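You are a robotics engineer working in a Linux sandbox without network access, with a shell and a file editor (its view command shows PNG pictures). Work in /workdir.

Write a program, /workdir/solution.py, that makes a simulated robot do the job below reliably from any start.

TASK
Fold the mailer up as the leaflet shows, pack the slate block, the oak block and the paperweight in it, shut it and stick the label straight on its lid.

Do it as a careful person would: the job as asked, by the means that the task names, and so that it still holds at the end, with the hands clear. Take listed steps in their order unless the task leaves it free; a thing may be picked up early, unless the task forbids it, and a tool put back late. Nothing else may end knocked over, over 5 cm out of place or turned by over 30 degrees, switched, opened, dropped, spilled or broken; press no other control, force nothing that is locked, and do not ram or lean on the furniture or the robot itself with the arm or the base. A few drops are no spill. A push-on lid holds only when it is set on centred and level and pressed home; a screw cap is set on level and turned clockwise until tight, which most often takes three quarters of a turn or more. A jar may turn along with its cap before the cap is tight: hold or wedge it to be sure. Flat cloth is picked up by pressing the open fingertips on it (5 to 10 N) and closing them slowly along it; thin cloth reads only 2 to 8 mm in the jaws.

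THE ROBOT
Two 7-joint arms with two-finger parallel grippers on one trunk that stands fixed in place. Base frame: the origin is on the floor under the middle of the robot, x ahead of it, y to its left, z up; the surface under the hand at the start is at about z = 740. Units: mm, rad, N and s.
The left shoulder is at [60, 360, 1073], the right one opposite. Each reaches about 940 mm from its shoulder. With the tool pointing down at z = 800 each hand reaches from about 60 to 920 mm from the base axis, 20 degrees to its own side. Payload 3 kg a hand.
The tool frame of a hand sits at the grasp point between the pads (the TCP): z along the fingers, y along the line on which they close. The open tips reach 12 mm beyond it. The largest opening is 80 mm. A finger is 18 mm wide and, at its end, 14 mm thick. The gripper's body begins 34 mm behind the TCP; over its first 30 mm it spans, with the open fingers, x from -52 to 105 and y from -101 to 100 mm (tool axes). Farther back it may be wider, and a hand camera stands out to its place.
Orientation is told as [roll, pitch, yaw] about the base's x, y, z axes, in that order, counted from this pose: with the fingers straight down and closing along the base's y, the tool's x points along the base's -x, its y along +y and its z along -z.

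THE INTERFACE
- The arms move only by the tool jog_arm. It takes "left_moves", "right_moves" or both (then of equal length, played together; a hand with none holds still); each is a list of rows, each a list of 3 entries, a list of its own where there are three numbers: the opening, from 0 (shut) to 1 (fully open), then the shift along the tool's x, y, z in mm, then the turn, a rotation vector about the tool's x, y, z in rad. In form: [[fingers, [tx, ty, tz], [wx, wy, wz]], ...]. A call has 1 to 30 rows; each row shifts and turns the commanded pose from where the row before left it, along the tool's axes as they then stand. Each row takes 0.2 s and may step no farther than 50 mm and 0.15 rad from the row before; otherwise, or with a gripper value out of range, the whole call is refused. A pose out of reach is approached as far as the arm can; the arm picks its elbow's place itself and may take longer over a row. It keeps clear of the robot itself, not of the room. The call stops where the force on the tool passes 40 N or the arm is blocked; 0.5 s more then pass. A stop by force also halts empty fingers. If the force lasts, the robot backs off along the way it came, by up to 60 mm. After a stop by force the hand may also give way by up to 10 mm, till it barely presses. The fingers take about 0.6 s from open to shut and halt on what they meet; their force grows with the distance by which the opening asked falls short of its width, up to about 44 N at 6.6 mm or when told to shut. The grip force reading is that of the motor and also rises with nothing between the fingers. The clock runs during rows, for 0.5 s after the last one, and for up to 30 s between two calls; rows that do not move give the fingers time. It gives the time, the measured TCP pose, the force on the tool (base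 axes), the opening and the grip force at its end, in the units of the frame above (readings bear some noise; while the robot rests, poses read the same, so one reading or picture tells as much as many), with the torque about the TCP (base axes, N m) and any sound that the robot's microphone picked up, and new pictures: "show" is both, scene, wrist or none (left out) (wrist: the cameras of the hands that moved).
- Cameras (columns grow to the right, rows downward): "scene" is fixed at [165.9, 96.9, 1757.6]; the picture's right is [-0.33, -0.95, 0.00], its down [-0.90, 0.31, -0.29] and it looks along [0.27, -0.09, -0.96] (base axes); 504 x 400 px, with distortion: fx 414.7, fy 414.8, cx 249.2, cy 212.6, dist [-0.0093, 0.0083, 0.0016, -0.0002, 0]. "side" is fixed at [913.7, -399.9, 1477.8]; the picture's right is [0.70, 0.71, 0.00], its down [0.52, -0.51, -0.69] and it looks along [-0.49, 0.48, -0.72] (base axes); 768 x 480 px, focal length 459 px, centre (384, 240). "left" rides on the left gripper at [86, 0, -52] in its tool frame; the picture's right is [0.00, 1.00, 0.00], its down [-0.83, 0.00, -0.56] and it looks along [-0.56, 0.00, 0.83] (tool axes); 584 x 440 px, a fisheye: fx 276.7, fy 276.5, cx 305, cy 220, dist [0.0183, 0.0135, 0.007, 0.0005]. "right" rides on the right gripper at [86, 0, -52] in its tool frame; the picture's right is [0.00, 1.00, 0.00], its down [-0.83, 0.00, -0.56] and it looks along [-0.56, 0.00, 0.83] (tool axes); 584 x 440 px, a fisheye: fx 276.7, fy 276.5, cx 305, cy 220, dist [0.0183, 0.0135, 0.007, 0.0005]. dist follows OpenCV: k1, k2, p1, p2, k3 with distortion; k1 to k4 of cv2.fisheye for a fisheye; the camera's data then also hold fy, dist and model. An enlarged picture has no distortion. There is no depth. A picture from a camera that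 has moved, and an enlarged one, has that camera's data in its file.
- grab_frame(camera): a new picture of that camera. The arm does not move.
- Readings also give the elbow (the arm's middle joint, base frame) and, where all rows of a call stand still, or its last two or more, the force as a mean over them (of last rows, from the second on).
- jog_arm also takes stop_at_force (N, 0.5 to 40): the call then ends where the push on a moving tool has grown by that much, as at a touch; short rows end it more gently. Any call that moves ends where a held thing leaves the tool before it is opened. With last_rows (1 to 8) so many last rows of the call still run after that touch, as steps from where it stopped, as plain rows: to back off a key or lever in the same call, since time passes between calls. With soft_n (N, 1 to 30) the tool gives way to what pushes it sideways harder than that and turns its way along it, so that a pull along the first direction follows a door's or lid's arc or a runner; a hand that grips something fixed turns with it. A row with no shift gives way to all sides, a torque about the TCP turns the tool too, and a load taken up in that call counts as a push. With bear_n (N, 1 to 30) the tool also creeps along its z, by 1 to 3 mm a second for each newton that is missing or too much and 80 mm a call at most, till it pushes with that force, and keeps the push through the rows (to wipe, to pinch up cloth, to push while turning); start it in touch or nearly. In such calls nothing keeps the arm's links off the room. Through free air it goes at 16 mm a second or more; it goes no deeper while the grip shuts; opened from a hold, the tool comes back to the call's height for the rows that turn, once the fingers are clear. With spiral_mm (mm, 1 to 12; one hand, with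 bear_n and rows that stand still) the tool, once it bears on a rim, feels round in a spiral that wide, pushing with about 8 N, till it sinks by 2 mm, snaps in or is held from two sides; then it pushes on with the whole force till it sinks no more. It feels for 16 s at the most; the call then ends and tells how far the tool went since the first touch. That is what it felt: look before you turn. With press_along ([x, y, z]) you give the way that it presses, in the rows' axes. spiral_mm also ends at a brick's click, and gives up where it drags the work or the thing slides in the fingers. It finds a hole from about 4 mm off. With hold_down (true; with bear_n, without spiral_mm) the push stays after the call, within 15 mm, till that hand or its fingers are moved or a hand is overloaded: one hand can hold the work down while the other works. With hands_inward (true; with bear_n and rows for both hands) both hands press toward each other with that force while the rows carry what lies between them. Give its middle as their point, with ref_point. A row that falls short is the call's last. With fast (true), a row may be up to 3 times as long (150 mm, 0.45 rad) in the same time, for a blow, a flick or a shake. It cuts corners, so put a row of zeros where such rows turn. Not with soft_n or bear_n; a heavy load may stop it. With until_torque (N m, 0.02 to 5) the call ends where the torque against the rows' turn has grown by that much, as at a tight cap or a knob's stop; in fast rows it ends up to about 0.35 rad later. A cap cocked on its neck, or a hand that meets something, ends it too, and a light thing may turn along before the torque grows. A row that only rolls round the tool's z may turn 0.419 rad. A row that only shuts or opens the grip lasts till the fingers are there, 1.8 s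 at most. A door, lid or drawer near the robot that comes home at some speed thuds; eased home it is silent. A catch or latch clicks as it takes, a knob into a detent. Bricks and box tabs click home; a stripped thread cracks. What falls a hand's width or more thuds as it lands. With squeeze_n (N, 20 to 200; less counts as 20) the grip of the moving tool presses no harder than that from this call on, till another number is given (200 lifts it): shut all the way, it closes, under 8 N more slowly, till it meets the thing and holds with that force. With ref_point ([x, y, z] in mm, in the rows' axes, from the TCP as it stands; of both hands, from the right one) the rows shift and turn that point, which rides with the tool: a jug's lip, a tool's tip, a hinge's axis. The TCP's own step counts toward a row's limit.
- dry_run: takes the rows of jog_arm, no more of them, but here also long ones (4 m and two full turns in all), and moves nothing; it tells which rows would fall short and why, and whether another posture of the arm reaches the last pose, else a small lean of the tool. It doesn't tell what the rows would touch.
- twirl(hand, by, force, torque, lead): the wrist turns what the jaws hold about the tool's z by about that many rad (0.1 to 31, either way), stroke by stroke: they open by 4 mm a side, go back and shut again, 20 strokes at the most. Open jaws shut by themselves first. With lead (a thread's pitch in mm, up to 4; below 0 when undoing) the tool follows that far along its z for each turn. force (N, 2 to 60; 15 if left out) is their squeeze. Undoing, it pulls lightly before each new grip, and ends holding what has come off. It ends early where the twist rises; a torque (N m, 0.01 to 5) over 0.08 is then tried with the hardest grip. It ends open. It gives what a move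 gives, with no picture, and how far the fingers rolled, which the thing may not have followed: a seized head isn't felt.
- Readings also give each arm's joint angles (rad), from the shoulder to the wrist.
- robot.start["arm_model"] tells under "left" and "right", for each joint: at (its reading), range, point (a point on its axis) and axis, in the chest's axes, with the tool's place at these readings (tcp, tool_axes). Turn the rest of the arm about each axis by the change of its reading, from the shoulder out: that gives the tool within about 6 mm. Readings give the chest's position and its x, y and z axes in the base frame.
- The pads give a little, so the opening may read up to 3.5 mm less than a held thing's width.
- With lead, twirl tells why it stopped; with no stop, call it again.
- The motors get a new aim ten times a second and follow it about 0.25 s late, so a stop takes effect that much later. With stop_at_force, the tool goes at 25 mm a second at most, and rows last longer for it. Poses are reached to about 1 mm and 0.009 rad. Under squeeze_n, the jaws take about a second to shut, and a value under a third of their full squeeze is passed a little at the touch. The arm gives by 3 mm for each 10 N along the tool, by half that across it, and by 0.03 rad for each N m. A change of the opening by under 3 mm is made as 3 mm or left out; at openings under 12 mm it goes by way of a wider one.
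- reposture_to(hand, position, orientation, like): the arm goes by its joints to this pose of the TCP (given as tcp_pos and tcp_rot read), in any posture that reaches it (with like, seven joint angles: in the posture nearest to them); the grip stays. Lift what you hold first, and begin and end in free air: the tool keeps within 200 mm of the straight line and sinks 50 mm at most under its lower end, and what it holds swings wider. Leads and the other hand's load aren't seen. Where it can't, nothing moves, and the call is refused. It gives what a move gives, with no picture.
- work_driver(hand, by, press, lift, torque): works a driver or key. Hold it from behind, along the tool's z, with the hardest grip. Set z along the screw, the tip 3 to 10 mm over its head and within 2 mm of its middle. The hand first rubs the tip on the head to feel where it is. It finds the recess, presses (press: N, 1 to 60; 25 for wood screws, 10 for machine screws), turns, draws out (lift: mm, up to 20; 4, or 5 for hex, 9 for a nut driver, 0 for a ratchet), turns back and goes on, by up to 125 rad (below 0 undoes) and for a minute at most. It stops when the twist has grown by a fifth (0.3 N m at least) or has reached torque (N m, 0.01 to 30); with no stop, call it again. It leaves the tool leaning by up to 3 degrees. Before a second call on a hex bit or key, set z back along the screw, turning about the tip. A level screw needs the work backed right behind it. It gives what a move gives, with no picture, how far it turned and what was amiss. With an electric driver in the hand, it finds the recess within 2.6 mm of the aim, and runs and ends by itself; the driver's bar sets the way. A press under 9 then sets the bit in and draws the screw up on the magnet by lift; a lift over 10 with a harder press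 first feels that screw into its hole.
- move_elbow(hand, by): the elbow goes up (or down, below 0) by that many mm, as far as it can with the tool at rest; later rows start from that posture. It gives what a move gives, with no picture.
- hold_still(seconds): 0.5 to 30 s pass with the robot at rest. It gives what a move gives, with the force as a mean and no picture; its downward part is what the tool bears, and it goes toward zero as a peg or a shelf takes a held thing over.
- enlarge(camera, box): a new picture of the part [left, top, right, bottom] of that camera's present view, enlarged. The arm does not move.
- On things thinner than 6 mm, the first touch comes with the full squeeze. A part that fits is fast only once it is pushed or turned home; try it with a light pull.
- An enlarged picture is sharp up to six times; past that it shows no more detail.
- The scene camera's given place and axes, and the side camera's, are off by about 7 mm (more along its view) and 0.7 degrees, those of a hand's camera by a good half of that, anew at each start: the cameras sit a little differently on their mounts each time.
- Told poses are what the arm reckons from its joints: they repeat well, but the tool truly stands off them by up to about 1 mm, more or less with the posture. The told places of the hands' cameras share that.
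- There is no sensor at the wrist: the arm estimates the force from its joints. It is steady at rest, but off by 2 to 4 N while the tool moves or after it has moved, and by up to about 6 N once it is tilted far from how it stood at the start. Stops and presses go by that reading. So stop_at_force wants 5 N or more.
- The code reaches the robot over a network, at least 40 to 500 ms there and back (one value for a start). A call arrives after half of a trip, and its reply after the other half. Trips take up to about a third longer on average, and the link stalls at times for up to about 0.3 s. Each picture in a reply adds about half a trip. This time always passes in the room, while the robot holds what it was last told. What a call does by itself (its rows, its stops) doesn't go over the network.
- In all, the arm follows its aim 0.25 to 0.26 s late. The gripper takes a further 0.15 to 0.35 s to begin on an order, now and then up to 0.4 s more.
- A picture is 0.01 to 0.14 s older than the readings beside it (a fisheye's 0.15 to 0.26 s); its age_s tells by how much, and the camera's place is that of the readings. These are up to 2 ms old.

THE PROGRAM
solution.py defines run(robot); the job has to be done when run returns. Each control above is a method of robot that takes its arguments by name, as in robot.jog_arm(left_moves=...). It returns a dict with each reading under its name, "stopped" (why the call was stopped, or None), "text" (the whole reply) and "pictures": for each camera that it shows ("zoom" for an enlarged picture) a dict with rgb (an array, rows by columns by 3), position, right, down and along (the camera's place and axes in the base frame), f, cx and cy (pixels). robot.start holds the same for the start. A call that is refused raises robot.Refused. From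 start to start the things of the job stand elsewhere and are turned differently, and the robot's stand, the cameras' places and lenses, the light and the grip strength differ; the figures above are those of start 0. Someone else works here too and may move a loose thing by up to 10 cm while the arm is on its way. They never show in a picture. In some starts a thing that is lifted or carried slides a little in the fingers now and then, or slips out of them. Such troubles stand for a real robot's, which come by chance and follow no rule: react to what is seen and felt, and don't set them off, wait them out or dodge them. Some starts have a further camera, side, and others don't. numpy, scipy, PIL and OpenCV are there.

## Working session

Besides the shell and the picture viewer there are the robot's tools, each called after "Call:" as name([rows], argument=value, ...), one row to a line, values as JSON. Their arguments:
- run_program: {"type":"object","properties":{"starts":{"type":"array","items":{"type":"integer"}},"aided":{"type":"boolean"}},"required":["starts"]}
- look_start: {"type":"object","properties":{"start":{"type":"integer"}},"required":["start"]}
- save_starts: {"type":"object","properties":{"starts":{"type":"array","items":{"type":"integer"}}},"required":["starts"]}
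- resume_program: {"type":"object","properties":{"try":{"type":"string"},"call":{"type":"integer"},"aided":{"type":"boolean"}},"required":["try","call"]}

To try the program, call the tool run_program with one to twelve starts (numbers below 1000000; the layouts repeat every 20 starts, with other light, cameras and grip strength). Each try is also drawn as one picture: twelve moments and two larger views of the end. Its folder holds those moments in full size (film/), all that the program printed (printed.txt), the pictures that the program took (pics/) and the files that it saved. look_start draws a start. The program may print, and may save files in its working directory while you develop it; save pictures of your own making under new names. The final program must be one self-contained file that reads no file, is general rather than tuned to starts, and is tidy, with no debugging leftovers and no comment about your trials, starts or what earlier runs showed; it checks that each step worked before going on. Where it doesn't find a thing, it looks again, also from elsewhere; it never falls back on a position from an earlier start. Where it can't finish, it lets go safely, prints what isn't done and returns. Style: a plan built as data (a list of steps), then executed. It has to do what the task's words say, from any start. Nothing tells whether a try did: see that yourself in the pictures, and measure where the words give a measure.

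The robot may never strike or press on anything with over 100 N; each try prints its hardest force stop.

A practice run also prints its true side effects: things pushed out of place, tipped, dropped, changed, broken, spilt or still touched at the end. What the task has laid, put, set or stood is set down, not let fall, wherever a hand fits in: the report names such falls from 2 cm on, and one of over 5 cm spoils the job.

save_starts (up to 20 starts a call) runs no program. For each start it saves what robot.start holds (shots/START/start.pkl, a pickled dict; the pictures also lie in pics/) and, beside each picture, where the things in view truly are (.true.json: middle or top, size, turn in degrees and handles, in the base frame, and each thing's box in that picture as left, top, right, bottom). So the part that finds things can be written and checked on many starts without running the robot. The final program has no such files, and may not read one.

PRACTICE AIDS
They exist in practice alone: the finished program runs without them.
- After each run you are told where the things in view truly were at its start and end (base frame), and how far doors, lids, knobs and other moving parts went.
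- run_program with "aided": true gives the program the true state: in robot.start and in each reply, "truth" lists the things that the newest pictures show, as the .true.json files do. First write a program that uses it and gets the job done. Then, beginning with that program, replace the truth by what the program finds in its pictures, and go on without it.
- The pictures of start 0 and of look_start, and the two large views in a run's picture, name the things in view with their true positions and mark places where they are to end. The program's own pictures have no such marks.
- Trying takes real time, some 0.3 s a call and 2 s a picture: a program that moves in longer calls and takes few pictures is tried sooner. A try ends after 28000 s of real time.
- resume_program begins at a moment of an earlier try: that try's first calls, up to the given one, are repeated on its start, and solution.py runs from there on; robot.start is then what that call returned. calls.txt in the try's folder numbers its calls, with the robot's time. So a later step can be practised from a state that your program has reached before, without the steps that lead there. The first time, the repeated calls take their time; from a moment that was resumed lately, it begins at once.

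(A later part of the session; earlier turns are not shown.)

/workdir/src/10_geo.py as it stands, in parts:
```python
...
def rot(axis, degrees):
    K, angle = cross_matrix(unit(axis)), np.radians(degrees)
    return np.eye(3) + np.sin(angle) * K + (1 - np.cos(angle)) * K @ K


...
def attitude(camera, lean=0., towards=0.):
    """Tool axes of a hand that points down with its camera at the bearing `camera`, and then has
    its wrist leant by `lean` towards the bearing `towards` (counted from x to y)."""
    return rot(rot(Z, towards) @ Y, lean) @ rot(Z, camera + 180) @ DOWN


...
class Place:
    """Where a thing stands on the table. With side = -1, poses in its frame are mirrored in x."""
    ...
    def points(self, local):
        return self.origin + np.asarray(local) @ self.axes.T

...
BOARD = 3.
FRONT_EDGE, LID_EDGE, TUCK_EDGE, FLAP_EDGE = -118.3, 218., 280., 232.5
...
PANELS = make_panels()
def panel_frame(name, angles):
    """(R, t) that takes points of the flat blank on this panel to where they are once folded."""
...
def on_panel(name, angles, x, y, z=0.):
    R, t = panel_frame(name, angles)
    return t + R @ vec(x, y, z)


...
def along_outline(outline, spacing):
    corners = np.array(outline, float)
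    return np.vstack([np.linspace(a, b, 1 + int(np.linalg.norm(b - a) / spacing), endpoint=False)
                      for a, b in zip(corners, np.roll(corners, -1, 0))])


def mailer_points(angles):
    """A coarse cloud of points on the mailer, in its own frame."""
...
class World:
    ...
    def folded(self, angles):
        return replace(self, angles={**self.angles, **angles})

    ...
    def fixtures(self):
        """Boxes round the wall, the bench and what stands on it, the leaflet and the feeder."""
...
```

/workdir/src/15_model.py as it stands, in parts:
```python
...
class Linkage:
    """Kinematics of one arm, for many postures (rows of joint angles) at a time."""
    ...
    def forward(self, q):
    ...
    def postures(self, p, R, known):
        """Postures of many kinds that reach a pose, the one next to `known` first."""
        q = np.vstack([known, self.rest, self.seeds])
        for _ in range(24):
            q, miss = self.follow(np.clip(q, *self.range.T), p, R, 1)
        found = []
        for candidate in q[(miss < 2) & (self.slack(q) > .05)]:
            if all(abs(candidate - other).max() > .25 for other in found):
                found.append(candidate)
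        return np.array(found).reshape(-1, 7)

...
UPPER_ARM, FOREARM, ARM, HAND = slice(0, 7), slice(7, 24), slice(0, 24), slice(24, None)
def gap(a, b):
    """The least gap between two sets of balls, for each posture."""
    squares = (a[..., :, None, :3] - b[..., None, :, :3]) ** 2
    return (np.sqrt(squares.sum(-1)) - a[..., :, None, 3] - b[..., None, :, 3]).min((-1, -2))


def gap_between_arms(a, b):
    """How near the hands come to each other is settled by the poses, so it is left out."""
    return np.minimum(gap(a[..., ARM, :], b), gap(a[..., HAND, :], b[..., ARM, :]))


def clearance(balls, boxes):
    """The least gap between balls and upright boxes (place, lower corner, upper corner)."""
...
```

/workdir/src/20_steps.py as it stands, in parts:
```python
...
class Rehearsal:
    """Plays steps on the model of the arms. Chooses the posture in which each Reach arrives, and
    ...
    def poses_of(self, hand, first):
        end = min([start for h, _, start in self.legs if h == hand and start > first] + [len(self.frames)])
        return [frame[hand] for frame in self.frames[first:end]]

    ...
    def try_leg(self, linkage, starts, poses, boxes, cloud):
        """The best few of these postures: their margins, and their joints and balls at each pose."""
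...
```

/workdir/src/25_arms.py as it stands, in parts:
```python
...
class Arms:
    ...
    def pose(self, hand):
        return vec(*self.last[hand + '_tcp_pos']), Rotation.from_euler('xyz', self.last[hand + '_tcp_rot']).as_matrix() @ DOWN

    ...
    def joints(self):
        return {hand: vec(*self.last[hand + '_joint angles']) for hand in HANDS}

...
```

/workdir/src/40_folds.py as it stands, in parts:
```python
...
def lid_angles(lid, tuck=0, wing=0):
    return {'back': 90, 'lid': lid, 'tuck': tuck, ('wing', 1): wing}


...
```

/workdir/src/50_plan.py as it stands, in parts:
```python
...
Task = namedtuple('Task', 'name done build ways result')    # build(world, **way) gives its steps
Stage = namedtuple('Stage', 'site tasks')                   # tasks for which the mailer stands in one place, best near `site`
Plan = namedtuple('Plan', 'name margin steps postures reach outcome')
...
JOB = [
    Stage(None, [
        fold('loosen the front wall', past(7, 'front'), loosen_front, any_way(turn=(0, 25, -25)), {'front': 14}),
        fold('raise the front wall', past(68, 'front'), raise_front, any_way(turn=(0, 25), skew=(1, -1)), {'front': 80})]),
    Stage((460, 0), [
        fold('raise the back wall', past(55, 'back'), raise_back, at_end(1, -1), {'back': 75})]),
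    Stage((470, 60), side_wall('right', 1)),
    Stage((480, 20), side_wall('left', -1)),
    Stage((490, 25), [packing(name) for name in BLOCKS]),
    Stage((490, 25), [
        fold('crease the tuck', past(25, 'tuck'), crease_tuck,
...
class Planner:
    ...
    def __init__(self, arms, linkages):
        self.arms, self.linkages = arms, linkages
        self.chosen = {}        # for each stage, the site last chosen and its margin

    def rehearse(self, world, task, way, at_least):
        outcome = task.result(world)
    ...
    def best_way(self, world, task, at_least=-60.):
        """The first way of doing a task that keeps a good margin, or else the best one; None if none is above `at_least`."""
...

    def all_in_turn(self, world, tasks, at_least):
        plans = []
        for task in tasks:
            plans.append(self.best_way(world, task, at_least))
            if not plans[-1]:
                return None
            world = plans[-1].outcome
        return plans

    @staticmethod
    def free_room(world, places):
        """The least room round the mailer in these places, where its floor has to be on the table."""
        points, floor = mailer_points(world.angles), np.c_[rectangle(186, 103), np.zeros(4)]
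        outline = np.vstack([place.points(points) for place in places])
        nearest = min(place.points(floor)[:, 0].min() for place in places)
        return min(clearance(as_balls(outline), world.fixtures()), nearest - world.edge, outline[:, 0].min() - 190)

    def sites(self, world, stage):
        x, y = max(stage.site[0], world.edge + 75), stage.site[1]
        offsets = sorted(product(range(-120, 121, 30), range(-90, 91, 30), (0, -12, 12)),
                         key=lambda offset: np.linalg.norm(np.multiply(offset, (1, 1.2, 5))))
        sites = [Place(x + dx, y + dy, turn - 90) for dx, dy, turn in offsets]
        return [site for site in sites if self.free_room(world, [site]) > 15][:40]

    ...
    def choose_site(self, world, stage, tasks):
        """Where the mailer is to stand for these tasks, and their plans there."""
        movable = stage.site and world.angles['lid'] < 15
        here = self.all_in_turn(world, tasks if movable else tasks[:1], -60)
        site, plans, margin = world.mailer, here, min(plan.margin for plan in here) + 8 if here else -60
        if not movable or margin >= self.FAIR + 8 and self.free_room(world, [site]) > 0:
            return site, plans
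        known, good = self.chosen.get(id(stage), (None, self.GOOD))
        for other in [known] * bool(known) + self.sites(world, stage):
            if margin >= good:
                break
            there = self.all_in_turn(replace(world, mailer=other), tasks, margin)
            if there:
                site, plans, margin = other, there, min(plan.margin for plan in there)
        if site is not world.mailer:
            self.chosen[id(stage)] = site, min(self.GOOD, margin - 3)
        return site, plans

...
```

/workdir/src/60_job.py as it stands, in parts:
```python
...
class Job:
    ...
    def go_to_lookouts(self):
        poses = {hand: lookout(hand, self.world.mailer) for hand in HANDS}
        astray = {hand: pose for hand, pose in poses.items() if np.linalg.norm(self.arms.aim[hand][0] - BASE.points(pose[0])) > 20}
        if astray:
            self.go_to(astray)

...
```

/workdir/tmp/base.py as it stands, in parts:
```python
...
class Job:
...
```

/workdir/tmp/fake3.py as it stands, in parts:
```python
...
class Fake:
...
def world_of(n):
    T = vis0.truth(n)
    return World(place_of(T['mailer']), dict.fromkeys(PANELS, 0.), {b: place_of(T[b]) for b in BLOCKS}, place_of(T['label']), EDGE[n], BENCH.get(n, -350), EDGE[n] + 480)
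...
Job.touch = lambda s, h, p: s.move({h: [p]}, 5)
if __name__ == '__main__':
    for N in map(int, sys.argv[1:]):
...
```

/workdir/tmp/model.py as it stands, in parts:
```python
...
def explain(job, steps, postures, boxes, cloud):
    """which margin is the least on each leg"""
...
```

```bash
cd /workdir && sed -n '13,25p;70,82p;92,104p;174,186p' runs/071_start8/log.txt | cut -c1-330; grep -n -A22 'def front1' tmp/base.py | cut -c1-220
```

```text
  12 1R repo t=14 [] m[555, 78, 741],-90.0,0 l[3, -4, 2]w80 r[-2, 1, 1]w80
  13 1R jog_ t=16 [] m[555, 78, 741],-90.0,0 l[2, -2, 2]w80 r[-1, 1, 1]w80
  14 2R repo t=19 [] m[555, 78, 741],-90.0,0 l[3, -1, 3]w80 r[-2, 0, 0]w80
  15 2R jog_ t=21 [] m[555, 78, 741],-90.0,0 l[3, -2, 2]w80 r[-2, 2, 0]w80
  16 3T jog_ t=22 [] m[555, 78, 741],-90.0,0 l[3, -2, 2]w80 r[-2, 2, -1]w80
  17 4M jog_ t=23 [] m[555, 78, 741],-90.0,0 l[3, -2, 2]w80 r[-1, 2, 0]w80
  18 5T jog_ t=25 [] m[555, 78, 741],-90.0,0 l[3, -1, 0]w80 r[-1, 2, 0]w80
  19 6P jog_ t=26 [] m[556, 78, 741],-90.0,0 l[9, -5, -17]w80 r[-1, 2, 0]w80
  20 6P jog_ t=28 [] m[556, 77, 741],-90.0,0 l[9, -5, -22]w80 r[-1, 2, 0]w80
  21 7M jog_ t=29 [] m[556, 77, 741],-90.0,0 l[9, -4, -22]w80 r[0, 0, 0]w80
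  22 8C jog_ t=31 [] m[559, 78, 741],-90.0,0 l[3, -2, 0]w80 r[-1, 0, 0]w80
   SETBACK call 22 step 8C: stopped in row 6 (left hand): the force on the tool passed its limit at 40 N (the readings are from after the stop); the commanded pose is now the mea
  23 8C jog_ t=32 [] m[559, 78, 741],-90.0,0 l[4, -2, 0]w80 r[-1, 0, 0]w80
  65 5T jog_ t=108 [] m[564, 77, 741],-90.0,0 l[4, -3, -1]w80 r[-2, 1, 0]w80
  66 6P jog_ t=109 [] m[565, 77, 741],-90.0,0 l[8, -5, -17]w80 r[-2, 1, 0]w80
  67 6P jog_ t=110 [] m[565, 77, 741],-90.0,0 l[10, -6, -22]w80 r[-2, 2, 0]w80
  68 7M jog_ t=112 [] m[565, 77, 741],-90.0,0 l[10, -6, -23]w80 r[-1, 0, -1]w80
  69 8C jog_ t=114 [] m[566, 77, 741],-90.0,0 l[5, -4, -20]w80 r[8, 3, -4]w80
  70 9M jog_ t=115 [] m[568, 77, 741],-90.0,0 l[1, -4, -19]w80 r[11, 4, -5]w80
  71 10M jog_ t=119 [F=6] m[569, 77, 741],-90.0,0 l[-3, -4, -18]w80 r[-2, 0, 1]w80
  72 11M jog_ t=124 [F=6] m[569, 77, 741],-90.0,0 l[-3, -4, -18]w80 r[-2, 0, 0]w80
  73 12M jog_ t=126 [F=6] m[566, 77, 741],-90.0,0 l[4, -1, 2]w80 r[-2, 0, 0]w80
  74 14R jog_ t=128 [F=6] m[566, 77, 741],-90.0,0 l[2, -2, 2]w80 r[-2, 0, -1]w80
  75 14R repo t=131 [F=6] m[566, 77, 741],-90.0,0 l[2, -2, 0]w80 r[-2, 0, 0]w80
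  76 15R jog_ t=133 [F=6] m[566, 77, 741],-90.0,0 l[0, -1, 1]w80 r[-2, 0, 0]w80
  77 15R repo t=136 [F=6] m[566, 77, 741],-90.0,0 l[1, 0, 2]w80 r[-3, 0, 0]w80
  86 3T jog_ t=150 [F=6] m[566, 77, 741],-90.0,0 l[3, -2, 2]w80 r[-1, 0, -2]w80
  87 4M jog_ t=151 [F=6] m[566, 77, 741],-90.0,0 l[3, -2, 2]w80 r[-1, 0, 0]w80
  88 5T jog_ t=153 [F=6] m[566, 77, 741],-90.0,0 l[3, 0, 1]w80 r[-1, 1, 0]w80
  89 6P jog_ t=155 [F=6] m[567, 77, 741],-90.0,0 l[10, -4, -16]w80 r[-1, 1, 0]w80
  90 6P jog_ t=156 [F=6] m[567, 77, 741],-90.0,0 l[11, -5, -23]w80 r[-1, 1, 0]w80
  91 7M jog_ t=157 [F=6] m[567, 76, 741],-90.0,0 l[10, -5, -23]w80 r[0, 2, -1]w80
  92 8C jog_ t=159 [F=6] m[569, 76, 741],-90.0,0 l[6, -2, -20]w80 r[8, 5, -3]w80
  93 9M jog_ t=160 [F=6] m[570, 76, 741],-90.0,0 l[2, -2, -18]w80 r[11, 4, -3]w80
  94 10M jog_ t=165 [F=41] m[571, 76, 742],-90.0,0 l[1, -2, -18]w80 r[2, 4, 0]w80
  95 11M jog_ t=170 [F=18] m[571, 76, 741],-90.0,0 l[1, -2, -18]w80 r[-1, 0, 1]w80
  96 12M jog_ t=172 [F=18] m[569, 77, 742],-90.0,0 l[3, 0, 3]w80 r[-1, -1, 1]w80
  97 14R jog_ t=174 [F=18] m[569, 77, 742],-90.0,0 l[2, -2, 3]w80 r[-2, 0, 0]w80
  98 14R repo t=177 [F=18] m[569, 77, 742],-90.0,0 l[1, -1, 0]w80 r[-2, 0, 1]w80
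  163 1R repo t=302 [F=80] m[460, 0, 742],-90.0,0 l[3, -1, 1]w80 r[-2, 2, 1]w79
  164 1R jog_ t=303 [F=80] m[460, 0, 742],-90.0,0 l[3, -2, 2]w50 r[-2, 2, 1]w79
  165 2M jog_ t=305 [F=80] m[460, 0, 742],-90.0,0 l[3, -2, 1]w50 r[-2, 2, 1]w79
  166 3M jog_ t=307 [F=81] m[460, 0, 741],-90.0,0 l[2, -2, 1]w3 r[-2, 2, 1]w79
  167 6M jog_ t=310 [F=47] m[460, -1, 788],-90.0,8 l[-2, -2, 2]w3 r[-2, 3, 0]w79
  168 7R repo t=312 [F=47] m[459, -1, 788],-90.0,8 l[0, -1, 1]w3 r[-3, 2, 1]w79
  169 7R jog_ t=314 [F=47] m[459, -1, 788],-90.0,8 l[0, -2, 1]w3 r[-3, 3, 0]w79
  170 8M jog_ t=316 [F=47] m[459, -1, 788],-90.0,8 l[0, -2, 1]w3 r[-3, 2, 1]w79
   DEVIATES 318.2 jog_arm left from [-0.81, -1.17, 2.24, 2.36, 2.17, -0.08, -1.96] model [-2.6, -0.68, 3.58, 1.97, 2.36, -0.57, -3.16] real [-1.94, -0.61, 2.86, 2.02, 2.84, -0.37, -3.45]
  171 9M jog_ t=318 [F=77] m[461, 3, 753],-89.0,6 l[3, -2, 2]w3 r[-3, 2, 1]w79 NOTE left hand out of reach, approached as far as the arm can: row 7 (row 7: joint 3, 5 at its end (1 is at the shoulder); short by 4.0 mm and 0.07 rad)
   SETBACK call 171 step 9M: a pose was out of reach
  172 9M jog_ t=319 [F=77] m[460, 3, 753],-89.0,6 l[3, -2, 2]w3 r[-3, 2, 1]w80
  173 9M jog_ t=321 [F=70] m[460, 3, 746],-90.0,2 l[2, -1, 2]w3 r[-3, 2, 0]w79
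68:def front1(j, N=12, P=24):
69-    j.home()
70-    def E(al, pr, m): return corner_at(on_panel('front', {'front': al}, 78 * m, -118.3 + pr, 0), attitude(-90 + 25 * m), Y)
71-    L, H, m, d = next((L, H, m, d) for L, H, m in pairs(j) for d in (0, 25, -25) if j.reaches({L: [E(0, -10, m), E(40, 10, m)], H: [floor_hold(30 * m, d)]}))
72-    print(L, m, d); hold = floor_hold(30 * m, d)
73-    j.go(j.routes({L: sh(E(0, -10, m), 0, 0, 6), H: sh(hold, 0, 0, 6)}))
74-    dz = j.touch(L, E(0, -10, m)); j.go({L: sh(E(0, -10, m), 0, 0, dz + 3)})
75-    dh = j.touch(H, hold); j.press(H, P)
76-    Q = lambda al, pr: sh(E(al, pr, m), 0, 0, dz + .4)
77-    j.go({L: [Q(0, -8), Q(0, -3)]}, 3); f0 = j.push(L); j.log(f'dz {dz:.1f} {dh:.1f}')
78-    pr = 6; j.go({L: Q(0, pr)}, 1.5); n = (j.push(L) - f0)[1]; j.log(f'N={n:.1f}')
79-    pr = float(np.clip(pr + (N - n) / 1.3, 5, 16)); j.go({L: Q(0, pr)}, 1.5); j.log(f'pr={pr:.1f}')
80-    for al in (12, 24, 32, 40):
81-        j.go({L: [Q(x, pr) for x in (al - 4, al)]}, 3); j.log(al)
82-    j.go({L: [Q(30, pr - 2), Q(20, pr - 4), Q(14, 2), Q(14, -12), sh(Q(14, -12), 0, 0, 30)]}, 4); j.log('rest')
83-    j.go({H: sh(j.aim(H), 0, 0, 18)}, 4); j.locate()
84-def front2(j):
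85-    j.home()
86-    def F(al, m, g, pr=None):
87-        R = attitude(-90 + m * g * np.interp(al, [90, 141], [25, 12]), 8, -90); A = {'front': al}; Rp, _ = panel_frame('front', A)
88-        x = 80 if g > 0 else np.interp(al, [40, 100], [35, 72])
89-        pr = np.interp(al, [30, 70, 90], [6, 4, 1.5]) if pr is None else pr
90-        return push_edge(on_panel('front', A, m * x, -118.3), -Rp[:, 1], Rp[:, 2], R, np.interp(al, [8, 14, 40, 80], [5, 8, 8, 12]), FULL, finger_towards(R, -X * m), pr)
```

```bash
cd /workdir && cat > tmp/t1.py <<'E'
exec(open('/workdir/tmp/fake3.py').read().split("if __name__")[0])
N=8; job=Job(Fake(N)); w=world_of(N); w=replace(w,mailer=Place(460,0,-90)).folded({'front':81}); job.world=w; job.go_to_lookouts()
task=JOB[1].tasks[0]
for way in task.ways:
    steps=task.build(w,**way); r=Rehearsal(steps,job.arms.aim); cloud=cKDTree(w.mailer.points(mailer_points(w.angles)))
    for hand,index,first in r.legs:
        if index is None: continue
        L=job.linkages[hand]; poses=r.poses_of(hand,first); st=L.postures(*poses[0][:2],job.arms.joints()[hand])
        m,track,b=r.try_leg(L,st,poses,w.fixtures(),cloud)
        print(way['side'],hand,index,len(poses),len(st))
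        for i in range(min(4,len(m))):
            q=track[:,i]; tcp,tool,pts,ax=L.forward(q); J=np.concatenate([np.cross(ax,tcp[:,None]-pts)/300,ax],2)
            print('   ',round(m[i]),q[0].round(1),q[-1].round(1),'dq %.2f'%abs(np.diff(q,axis=0)).max(),'sv %.2f'%np.linalg.svd(J,compute_uv=False).min(), 'q6 %.2f'%q[:,5].min())
print(L.range)
E
python3 tmp/t1.py; grep -n -A24 'def back4' tmp/base.py | cut -c1-250
```

```text
1 left 1 25 21
    44 [-0.7 -0.7  1.7  2.5  1.   0.7 -1.4] [-0.9 -0.5  1.8  2.5  0.9  0.5 -1.3] dq 0.32 sv 0.08 q6 -0.06
    56 [ 2.4  0.9 -1.5  2.5  1.1  0.8 -1.5] [ 2.4  0.8 -1.4  2.5  1.1  0.7 -1.5] dq 0.18 sv 0.14 q6 0.02
    32 [ 0.   0.1  0.8  2.6 -0.4  0.4 -0.4] [ 0.1  0.1  0.7  2.6 -0.5  0.4 -0.3] dq 0.40 sv 0.20 q6 0.29
    31 [-0.7  0.4  1.4  2.5 -1.   0.7 -0. ] [-0.5  0.3  1.2  2.5 -0.9  0.5 -0.1] dq 0.28 sv 0.23 q6 0.52
1 right 7 57 15
    49 [ 0.2  0.6 -0.1  1.7  1.3  1.1 -0.6] [ 0.4  0.2 -0.1  2.2  1.2  0.9 -0.6] dq 0.15 sv 0.26 q6 0.47
    49 [ 0.5  0.6 -0.3  1.7  1.4  1.2 -0.7] [ 0.6  0.3 -0.4  2.2  1.3  1.  -0.6] dq 0.15 sv 0.26 q6 0.47
    49 [-0.6  0.9  1.   1.8  0.4  0.6 -0.2] [-0.9  0.6  1.2  2.2  0.6  0.5 -0.3] dq 0.14 sv 0.25 q6 -0.11
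    49 [ 0.7  0.7 -0.6  1.7  1.5  1.3 -0.7] [ 1.   0.3 -0.8  2.1  1.3  1.1 -0.7] dq 0.16 sv 0.26 q6 0.47
1 left 12 17 13
    62 [0.2 0.3 0.4 2.2 0.  0.8 0.6] [0.2 0.3 0.4 2.2 0.  0.8 0.6] dq 0.15 sv 0.45 q6 0.61
    63 [ 0.9  0.3 -0.3  2.2  0.3  0.9  0.4] [ 0.9  0.3 -0.3  2.2  0.3  0.9  0.4] dq 0.15 sv 0.45 q6 0.66
    52 [-0.3  0.5  0.9  2.2 -0.3  0.9  0.8] [-0.3  0.5  0.9  2.2 -0.3  0.9  0.8] dq 0.14 sv 0.41 q6 0.68
    58 [ 1.2  0.4 -0.6  2.2  0.4  0.9  0.3] [ 1.2  0.4 -0.6  2.2  0.4  0.9  0.3] dq 0.15 sv 0.45 q6 0.73
1 left 19 25 24
    65 [ 0.   0.1  0.4  2.6  0.8  0.4 -1.9] [-0.   0.4  0.5  2.5  1.   0.2 -2.2] dq 0.13 sv 0.18 q6 0.14
    64 [ 0.4  0.1  0.   2.6  0.8  0.4 -1.9] [ 0.3  0.4  0.1  2.5  1.2  0.3 -2.3] dq 0.14 sv 0.20 q6 0.27
    60 [ 0.6  0.1 -0.2  2.6  0.8  0.5 -1.9] [ 0.6  0.4 -0.1  2.5  1.3  0.4 -2.3] dq 0.17 sv 0.23 q6 0.36
    64 [-0.3  0.1  0.7  2.6  0.7  0.4 -1.9] [-0.2  0.5  0.6  2.6  0.7  0.1 -2. ] dq 0.14 sv 0.21 q6 0.06
-1 right 1 25 21
    44 [-0.7 -0.7  1.7  2.5  1.   0.7 -1.4] [-0.9 -0.5  1.8  2.5  0.9  0.5 -1.3] dq 0.31 sv 0.08 q6 -0.06
    51 [-0.7  0.9  1.5  2.5 -1.3  1.   0.1] [-0.7  0.8  1.4  2.5 -1.3  0.9  0.2] dq 0.20 sv 0.41 q6 0.86
    56 [ 2.4  0.9 -1.5  2.5  1.1  0.8 -1.5] [ 2.4  0.8 -1.4  2.5  1.1  0.7 -1.5] dq 0.18 sv 0.14 q6 0.02
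    31 [ 0.1  0.1  0.7  2.6 -0.4  0.4 -0.5] [ 0.2  0.1  0.6  2.6 -0.5  0.4 -0.4] dq 0.42 sv 0.19 q6 0.26
-1 left 7 57 16
    63 [-0.1  0.6  0.3  1.7  1.1  0.9 -0.6] [-0.1  0.3  0.4  2.2  1.1  0.8 -0.6] dq 0.15 sv 0.27 q6 0.48
    63 [ 0.1  0.6  0.1  1.7  1.2  1.  -0.6] [ 0.2  0.2  0.1  2.2  1.2  0.9 -0.6] dq 0.14 sv 0.26 q6 0.47
    63 [ 0.4  0.6 -0.2  1.7  1.4  1.1 -0.7] [ 0.6  0.3 -0.3  2.2  1.2  1.  -0.6] dq 0.15 sv 0.26 q6 0.47
    62 [ 0.7  0.7 -0.6  1.7  1.5  1.3 -0.7] [ 1.   0.3 -0.8  2.1  1.3  1.1 -0.7] dq 0.16 sv 0.26 q6 0.47
-1 right 12 17 13
    59 [ 0.1  0.3  0.5  2.2 -0.   0.8  0.7] [ 0.1  0.4  0.6  2.2 -0.1  0.8  0.7] dq 0.15 sv 0.44 q6 0.62
    63 [ 0.9  0.3 -0.3  2.2  0.3  0.9  0.4] [ 0.9  0.3 -0.3  2.2  0.3  0.9  0.4] dq 0.15 sv 0.45 q6 0.66
    52 [-0.2  0.5  0.9  2.2 -0.3  0.9  0.8] [-0.2  0.5  0.9  2.2 -0.3  0.9  0.8] dq 0.14 sv 0.41 q6 0.67
    58 [ 1.2  0.4 -0.6  2.2  0.4  0.9  0.3] [ 1.2  0.4 -0.6  2.2  0.4  0.9  0.3] dq 0.15 sv 0.45 q6 0.73
-1 right 19 25 24
    65 [ 0.2  0.1  0.2  2.6  0.8  0.4 -1.9] [ 0.1  0.4  0.3  2.5  1.1  0.2 -2.2] dq 0.13 sv 0.18 q6 0.20
    63 [ 0.5  0.1 -0.1  2.6  0.8  0.4 -1.9] [ 0.4  0.4  0.   2.5  1.2  0.3 -2.3] dq 0.15 sv 0.21 q6 0.30
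    64 [-0.3  0.1  0.7  2.6  0.7  0.4 -1.9] [-0.2  0.5  0.6  2.6  0.7  0.1 -2. ] dq 0.14 sv 0.21 q6 0.06
    59 [ 0.7  0.1 -0.3  2.6  0.9  0.5 -1.9] [ 0.7  0.4 -0.2  2.5  1.3  0.4 -2.4] dq 0.19 sv 0.25 q6 0.40
[[-2.9  2.9]
 [-1.7  1.7]
 [-2.9  2.9]
 [ 0.1  3. ]
 [-2.9  2.9]
 [-0.6  3.1]
 [-3.6  2.1]]
130:def back4(j, L='left', H='right', s=1, top=139):
131-    w = pinch(1, x=30, depth=20); take(j, H, w); j.log('pinched'); drag(j, H, 460, 0, -90)
132-    j.go({H: [tilt(w, 5, 30), tilt(w, 42, 40)]}, 15, turn=.1)
133-    j.go({L: j.route(L, sh(rod(13, 0, 55), 0, 0, 0), 170)})
134-    j.go({L: rod(13, 0)}, 15); j.log('under')
135-    j.go({H: [tilt(w, 25, 25), tilt(w, 0, 0)]}, 15, turn=.1); release(j, H); j.log('released')
136-    hold = tip_at(vec(45, 0, 3), -Z, attitude(-90, 14, 90), 50)
137-    j.travel(H, sh(hold, 0, 0, 25), 110); j.go({H: sh(hold, 0, 0, 6)}, 6); j.touch(H, hold); j.press(H, 16); j.log('held')
138-    j.go({L: [rod(x) for x in (10, 16, 25, 35, 45, 55, 66)]}, 18); j.log(66)
139-    j.go({L: [rod(50, .6), rod(38, .3), rod(28, .1)]}, 25); j.log('rest')
140-    hold = flap_hold(s, 175)
141-    j.go({H: sh(j.aim(H), 0, 0, 18)}, 4); j.travel(H, sh(hold, 0, 0, 6), 110); j.touch(H, hold); j.press(H, 18); j.log('flap held')
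142-    for al in (50, 70, 90, 110, 130):
143-        j.go({L: [rod(al - 10, min(1, (al - 30) / 40)), rod(al, min(1, (al - 20) / 40))]}, 18); j.log(al)
144-    j.go({L: rod(top)}, 8); j.arms.wait(8); j.log(top); j.q()
145-    j.go({L: [rod(x, (x - 75) / 60) for x in range(130, 70, -10)] + [rod(70, 0), rod(70, 0, 70)]}, 25); j.log('back done')
146-    j.go({H: sh(j.aim(H), 0, 0, 18)}, 4); j.locate(); j.safe = 270
147-REST = {'left': [0.0, -0.2, 0.05, 2.48, 0.0, 0.86, 0.05], 'right': [0.1, -0.2, 0.05, 2.45, 0.0, 0.86, 0.15]}
148-def rest(j, *hands):
149-    a = j.arms
150-    for h in hands or HANDS:
151-        p, R, o = j.aim(h)
152-        if p[2] < 250: j.go({h: (vec(*p[:2], 250), R, o)})
153-        k = Linkage(j.robot.start if 'arm_model' in j.robot.start else MODEL, h) if False else None
154-        t = a.last['t']
```

```bash
cd /workdir && python3 - <<'E'
p='/workdir/src/15_model.py'; s=open(p).read()
a=s.index("    squares = (a["); b=s.index("def gap_between_arms")
s=s[:a]+'''    a, b = (np.float32(balls - (500, 0, 900, 0)) for balls in (a, b))
    p, q = a[..., :3], np.swapaxes(b[..., :3], -1, -2)
    squares = (p * p).sum(-1, keepdims=True) + (q * q).sum(-2, keepdims=True) - 2 * p @ q
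    return (np.sqrt(abs(squares)) - a[..., :, None, 3] - b[..., None, :, 3]).min((-1, -2))


'''+s[b:]
s=s.replace("for _ in range(24):","for _ in range(18):")
open(p,'w').write(s)
E
cat > tmp/maps.py <<'E'
exec(open('/workdir/tmp/fake3.py').read().split("if __name__")[0])
N=8; job=Job(Fake(N)); job.planner.GOOD=30; bench=int(sys.argv[1]); only=sys.argv[2:]
w=replace(world_of(N),feeder=Place(3000,0,0),edge=450,leaflet=1500,bench=bench); job.world=w; job.go_to_lookouts()
xs=range(380,621,40); ys=(130,90,50,10,-30)
for stage in JOB:
    for task in stage.tasks:
        if stage.site and not task.name.startswith(('pack','stick')) and (not only or any(o in task.name for o in only)):
            rows=[]
            for y in ys:
                ps=[job.planner.best_way(replace(w,mailer=Place(x,y,-90)),task,-20) for x in xs]
                rows.append(f'{y}:'+','.join(f'{min(p.margin,35):.0f}' if p else '-' for p in ps))
            print(f'{task.name[:22]:22}',' | '.join(rows),flush=True)
        w=task.result(w)
E
(timeout 560 python3 tmp/maps.py -350 > tmp/map350.txt &) ; timeout 560 python3 tmp/maps.py -250 > tmp/map250.txt; sleep 5; echo x=380..620; cat tmp/map350.txt; echo; cat tmp/map250.txt
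```

```text
x=380..620
raise the back wall    130:10,15,20,20,20,20,-14 | 90:20,20,17,20,20,20,-19 | 50:20,20,20,20,20,19,-19 | 10:20,20,20,20,20,20,- | -30:20,20,20,20,20,19,-
fold the right ears in 130:-,-0,23,35,35,35,35 | 90:-14,10,33,35,35,35,35 | 50:-2,11,11,11,11,11,11 | 10:-4,-,-,-,-,-,- | -30:-11,-,-,-,-,-,-
raise the right side   130:-,-1,-9,6,19,-0,7 | 90:-14,10,21,-10,-1,26,14 | 50:1,11,26,25,2,27,14 | 10:17,21,12,12,12,12,12 | -30:26,9,-,-,-,-,-
roll the right side in 130:19,25,19,17,17,19,12 | 90:17,22,25,26,22,19,15 | 50:14,16,26,26,26,21,20 | 10:19,18,-9,-9,-9,-9,-9 | -30:18,18,-,-,-,-,-
fold the left ears in  130:-5,-5,-5,-5,-5,-5,-5 | 90:33,34,33,33,33,35,35 | 50:33,35,35,35,35,35,35 | 10:35,35,35,35,35,35,35 | -30:29,35,35,35,35,35,35
raise the left side    130:-16,-16,-16,-16,-16,-16,-16 | 90:24,24,20,24,24,24,24 | 50:29,35,35,33,35,35,35 | 10:26,35,35,35,34,35,35 | -30:21,35,35,34,35,35,35
roll the left side in  130:-9,2,23,28,28,28,28 | 90:-4,12,25,33,33,33,33 | 50:3,17,33,33,33,33,33 | 10:10,27,33,33,33,33,33 | -30:15,33,29,33,33,33,33
crease the tuck        130:-14,4,3,2,12,10,8 | 90:0,17,14,16,19,14,7 | 50:23,22,25,23,19,16,23 | 10:31,31,26,24,23,26,27 | -30:23,35,35,35,32,29,35
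crease the lid         130:35,26,10,16,8,7,4 | 90:28,24,13,2,4,4,-1 | 50:33,20,8,10,4,2,1 | 10:23,14,12,5,4,7,14 | -30:18,16,12,6,6,2,0
crease the left wing   130:30,35,35,35,35,35,35 | 90:26,35,35,35,35,35,35 | 50:35,35,35,35,35,35,35 | 10:35,35,35,35,35,35,35 | -30:21,32,35,35,35,35,35
crease the right wing  130:6,-,8,1,-1,5,17 | 90:-,-12,9,9,9,10,21 | 50:2,12,15,18,18,19,27 | 10:23,31,35,35,35,26,31 | -30:33,35,35,35,35,35,35

raise the back wall    130:10,15,20,20,20,20,-14 | 90:20,20,17,20,20,20,-19 | 50:20,18,12,18,18,7,-19 | 10:20,12,12,12,2,-,- | -30:6,-6,-9,-9,-9,-,-
fold the right ears in 130:-,-7,-7,-7,-7,-7,-7 | 90:-14,-,-,-,-,-,- | 50:-,-,-,-,-,-,- | 10:-,-,-,-,-,-,- | -30:-,-,-,-,-,-,-
raise the right side   130:-,-2,4,6,11,-0,19 | 90:-14,10,-7,-10,-7,-7,-7 | 50:1,9,-,-,-,-,- | 10:17,-10,-,-,-,-,- | -30:26,-10,-,-,-,-,-
roll the right side in 130:19,25,11,11,11,11,11 | 90:17,18,-,-,-,-,- | 50:14,8,-,-,-,-,- | 10:19,-8,-,-,-,-,- | -30:18,-8,-,-,-,-,-
fold the left ears in  130:32,35,35,35,35,35,35 | 90:33,35,35,35,35,35,35 | 50:33,35,35,35,35,35,35 | 10:35,35,35,35,35,35,35 | -30:29,35,35,29,29,29,29
raise the left side    130:24,35,28,31,35,35,35 | 90:27,29,20,31,35,35,35 | 50:25,35,35,33,35,35,35 | 10:26,35,35,34,34,35,35 | -30:21,35,29,24,25,29,29
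roll the left side in  130:-1,5,23,33,33,33,33 | 90:-4,12,24,33,33,33,33 | 50:3,29,33,33,33,33,33 | 10:10,30,33,33,33,13,33 | -30:15,33,29,28,29,29,29
crease the tuck        130:7,22,8,2,12,10,18 | 90:0,19,14,16,19,30,35 | 50:29,22,25,24,26,23,25 | 10:31,31,26,25,26,27,29 | -30:23,35,29,28,29,29,29
crease the lid         130:35,26,10,16,8,7,4 | 90:28,24,13,2,4,4,-1 | 50:33,20,8,10,4,2,1 | 10:23,14,12,5,4,7,14 | -30:18,21,12,6,6,2,0
crease the left wing   130:30,35,35,35,35,35,35 | 90:26,35,35,35,35,35,35 | 50:35,35,35,35,35,35,35 | 10:35,35,35,35,35,35,35 | -30:21,32,35,35,35,35,35
crease the right wing  130:6,-,8,1,-1,5,17 | 90:-,-0,13,9,9,10,24 | 50:11,15,15,15,15,15,15 | 10:-10,-17,-17,-17,-17,-17,-17 | -30:-10,-17,-,-,-,-,-
put the wings in       130:-7,19,35,35,35,35,35 | 90:-11,15,28,28,28,28,28 | 50:-11,11,-3,-3,-3,-3,-3 | 10:-8,-,-,-,-,-,- | -30:-10,-,-,-,-,-,-
shut the lid           130:28,35,35,35,35,35,35 | 90:35,35,35,35,35,35,35 | 50:35,35,35,35,35,35,35 | 10:35,34,33,35,35,35,35 | -30:35,22,26,35,35,35,35
```

```bash
cd /workdir && python3 - <<'E'
p='/workdir/src/50_plan.py'; s=open(p).read()
s=s.replace("# tasks for which the mailer stands in one place, best near `site`","# done in one place, best near `site`: x, and y from the bench")
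s=s.replace("Stage((460, 0), [","Stage((460, 350), [").replace("Stage((470, 60), side_wall","Stage((475, 425), side_wall").replace("Stage((480, 20), side_wall","Stage((480, 370), side_wall")
s=s.replace("Stage((490, 25), [packing","Stage((470, 370), [packing").replace("    Stage((490, 25), [\n","    Stage((450, 365), [\n")
s=s.replace("x, y = max(stage.site[0], world.edge + 75), stage.site[1]","x, y = max(stage.site[0], world.edge + 75), world.bench + stage.site[1]")
a=s.index("    def all_in_turn"); b=s.index("    @staticmethod\n    def free_room")
s=s[:a]+'''    def all_in_turn(self, world, tasks, at_least):
        """Plans for these tasks, or None. Those that were tight before are tried first."""
        worlds, plans = [world], {}
        for task in tasks:
            worlds.append(task.result(worlds[-1]))
        for task, before in sorted(zip(tasks, worlds), key=lambda pair: self.margins.get(pair[0].name, 0)):
            plan = plans[task.name] = self.best_way(before, task, at_least)
            self.margins[task.name] = plan.margin if plan else at_least
            if not plan:
                return None
        return [plans[task.name] for task in tasks]

'''+s[b:]
s=s.replace("        self.chosen = {}        # for each stage, the site last chosen and its margin\n","        self.chosen = {}        # for each stage, the site last chosen and its margin\n        self.margins = {}       # for each task, the margin last found\n")
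s=s.replace('''        for other in [known] * bool(known) + self.sites(world, stage):
            if margin >= good:''','''        for tried, other in enumerate([known] * bool(known) + self.sites(world, stage)):
            if margin >= good - .4 * tried:''')
open(p,'w').write(s)
E
cat > tmp/t3.py <<'E'
exec(open('/workdir/tmp/fake3.py').read().split("if __name__")[0])
N=int(sys.argv[1]); job=Job(Fake(N)); w=replace(world_of(N),mailer=Place(*map(float,sys.argv[2:5]))); job.world=w; job.go_to_lookouts(); only=sys.argv[5:]
for stage in JOB:
    for task in stage.tasks:
        if any(o in task.name for o in only):
            for way in task.ways:
                plan=job.planner.rehearse(w,task,way,-200); print(task.name,way,round(plan.margin),[round(float(clearance(plan.reach, [b]))) for b in w.fixtures()])
                if plan.postures and plan.margin>-30:
                    for line in explain(job, plan.steps, plan.postures, w.fixtures(), cKDTree(w.mailer.points(mailer_points(w.angles)))): print('      ', line)
        w=task.result(w)
E
python3 tmp/t3.py 8 500 10 -90 'back wall' 'crease the lid' 'oak' stick
```

```text
raise the back wall {'side': 1, 'holder': 'left', 'worker': 'right'} 20 [84, 52, 29, 35, 95, 118]
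       right7 {'other': 20} q=[0.2, 0.7, -0.0, 1.5, 1.2, 1.1, -0.6]
       left12 {'other': 20} q=[0.2, 0.4, 0.3, 2.1, 0.0, 0.9, 0.6]
raise the back wall {'side': -1, 'holder': 'right', 'worker': 'left'} 20 [84, 53, 209, 35, 95, 57]
       left7 {'other': 20} q=[-0.1, 0.8, 0.4, 1.6, 1.0, 0.9, -0.5]
       right12 {'other': 20} q=[0.1, 0.4, 0.5, 2.1, -0.1, 0.9, 0.7]
pack the oak block {'hand': 'right', 'camera': 0} -288 [415, 67, 104, -44, 0, 258]
pack the oak block {'hand': 'right', 'camera': 180} 13 [415, 67, 94, -1, 59, 258]
       right1 {'cloud': 16} q=[0.2, 0.7, 0.1, 1.1, -0.1, 1.3, 0.2]
pack the oak block {'hand': 'left', 'camera': 0} -999 [84, 67, 104, -44, 0, 258]
pack the oak block {'hand': 'left', 'camera': 180} -999 [84, 67, 94, -1, 59, 258]
crease the lid {'side': 1, 'worker': 'left'} 5 [84, 351, 435, 282, 308, 283]
       left1 {'q2': 5, 'strain': 6} q=[-0.5, -0.3, 1.1, 2.5, -0.1, 0.4, -0.8]
crease the lid {'side': -1, 'worker': 'right'} 3 [521, 189, 245, 282, 308, 391]
       right1 {'q2': 3, 'table': 5, 'strain': 12} q=[-0.7, -0.4, 1.3, 2.4, 0.2, 0.4, -1.0]
stick the label on {'side': 1, 'holder': 'left', 'worker': 'right'} -999 [40, 184, 245, 84, 69, 6]
stick the label on {'side': 1, 'holder': 'right', 'worker': 'left'} -30 [40, 189, 245, 84, 69, 6]
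       left9 {'q7': 22, 'other': 18} q=[-0.9, -1.2, 1.8, 2.3, 1.4, 0.3, 1.6]
       right11 {'straight': -10, 'other': 18, 'strain': -36, 'sv': -16, 'way other': 14} q=[-0.1, 1.1, 1.0, 1.2, -0.3, 1.8, -2.3]
stick the label on {'side': -1, 'holder': 'left', 'worker': 'right'} -999 [15, 184, 245, 84, 69, 6]
stick the label on {'side': -1, 'holder': 'right', 'worker': 'left'} -30 [15, 189, 245, 84, 69, 6]
       left1 {'q2': 1} q=[-1.8, -1.7, 1.6, 2.5, 2.4, 1.5, -3.0]
       right11 {'straight': -10, 'strain': -36, 'sv': -16, 'way other': 14} q=[-0.1, 1.1, 1.0, 1.2, -0.3, 1.8, -2.3]
```

```bash
cd /workdir && cat > tmp/t4.py <<'E'
exec(open('/workdir/tmp/fake3.py').read().split("if __name__")[0])
N=8; job=Job(Fake(N)); w=replace(world_of(N),feeder=Place(3000,0,0),edge=450,leaflet=1500); job.world=w; job.go_to_lookouts(); job.planner.GOOD=30
for stage in JOB:
    for task in stage.tasks:
        if task.name=='crease the lid': break
        w=task.result(w)
part=int(sys.argv[1])
for cam,lean in [(180,0),(180,30),(180,55),(0,30),(0,55),(0,80)][part::2]:
    def tuck_pinch(lid, tuck, opening=0, ahead=0):
        return (on_panel('tuck', lid_angles(lid, tuck), -45, TUCK_EDGE - 20, BOARD / 2), rot(X, lid + tuck + ahead) @ attitude(cam,lean,180), opening)
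    rows=[]
    for y in (120,70,20):
        ps=[job.planner.best_way(replace(w,mailer=Place(x,y,-90),bench=y-370),task,-20) for x in (420,470,520,570)]
        rows.append(f'{y}:'+','.join(f'{min(p.margin,35):.0f}' if p else '-' for p in ps))
    print(cam,lean,' | '.join(rows),flush=True)
E
python3 tmp/t4.py 0 > tmp/o0.txt & python3 tmp/t4.py 1; wait; cat tmp/o0.txt
```

```text
180 30 120:-1,-16,-4,-14 | 70:-,-,-,- | 20:-,-,-,-
0 30 120:-8,-2,5,2 | 70:-1,-7,-3,- | 20:-,-,-,-
0 80 120:35,35,35,35 | 70:35,35,35,35 | 20:27,35,35,35
180 0 120:26,12,8,3 | 70:22,6,6,4 | 20:16,12,5,2
180 55 120:-,-,-,- | 70:-,-,-,- | 20:-,-,-,-
0 55 120:-,-2,24,29 | 70:-,7,25,26 | 20:-2,17,22,22
```

```bash
cd /workdir && cat > tmp/t5.py <<'E'
exec(open('/workdir/tmp/fake3.py').read().split("if __name__")[0])
def dense(angles):
    out=[]
    for name,(_,_,_,o) in PANELS.items():
        R,t=panel_frame(name,angles); o=np.array(o,np.float32); g=np.array([(x,y) for x in np.arange(o[:,0].min(),o[:,0].max(),5) for y in np.arange(o[:,1].min(),o[:,1].max(),5) if cv2.pointPolygonTest(o,(float(x),float(y)),False)>=0]+list(along_outline(o,4)))
        out.append((name,np.c_[g,np.full(len(g),1.5)]@R.T+t))
    return out
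def check(angles,pose):
    B=Linkage.HAND[:-4]; C=pose[0]+B[:,:3]@pose[1].T; best=(999,)
    for name,P in dense(angles):
        d=np.linalg.norm(P[:,None]-C[None],axis=2)-B[:,3]; i=np.unravel_index(d.argmin(),d.shape)[1]; best=min(best,(round(d.min()),str(name),int(i)))
    return best,round((C[:,2]-B[:,3]).min())
box={'front':90,'back':90,**{(n,s):90 for n in('front ear','back ear','outer','rim','inner') for s in(1,-1)}}
if __name__=='__main__':
  for lean,rad in((70,44),(60,44),(75,48),(65,48)):
    print(lean,rad,[check({**box,'lid':l,'tuck':k,('wing',-1):wg},(on_panel('tuck',lid_angles(l,k),-58,LID_EDGE+rad,1.5),rot(X,l+k)@attitude(0,lean,180))) for l,k,wg in((0,0,0),(-9,45,0),(-12,86,0),(0,42,0),(62,20,0),(14,22,34),(28,42,34))])
E
python3 tmp/t5.py
```

```text
70 44 [((16, 'tuck', 7), 181), ((16, 'tuck', 7), 147), ((16, 'tuck', 7), 84), ((16, 'tuck', 7), 138), ((16, 'tuck', 7), 22), ((16, 'tuck', 7), 146), ((16, 'tuck', 7), 80)]
60 44 [((16, 'tuck', 7), 193), ((16, 'tuck', 7), 155), ((16, 'tuck', 7), 86), ((16, 'tuck', 7), 146), ((16, 'tuck', 7), 23), ((16, 'tuck', 7), 154), ((16, 'tuck', 7), 84)]
75 48 [((17, 'tuck', 7), 179), ((17, 'tuck', 7), 147), ((17, 'tuck', 7), 83), ((17, 'tuck', 7), 137), ((17, 'tuck', 7), 22), ((17, 'tuck', 7), 145), ((17, 'tuck', 7), 80)]
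65 48 [((18, 'tuck', 7), 191), ((18, 'tuck', 7), 155), ((18, 'tuck', 7), 86), ((18, 'tuck', 7), 145), ((18, 'tuck', 7), 23), ((18, 'tuck', 7), 153), ((18, 'tuck', 7), 83)]
```

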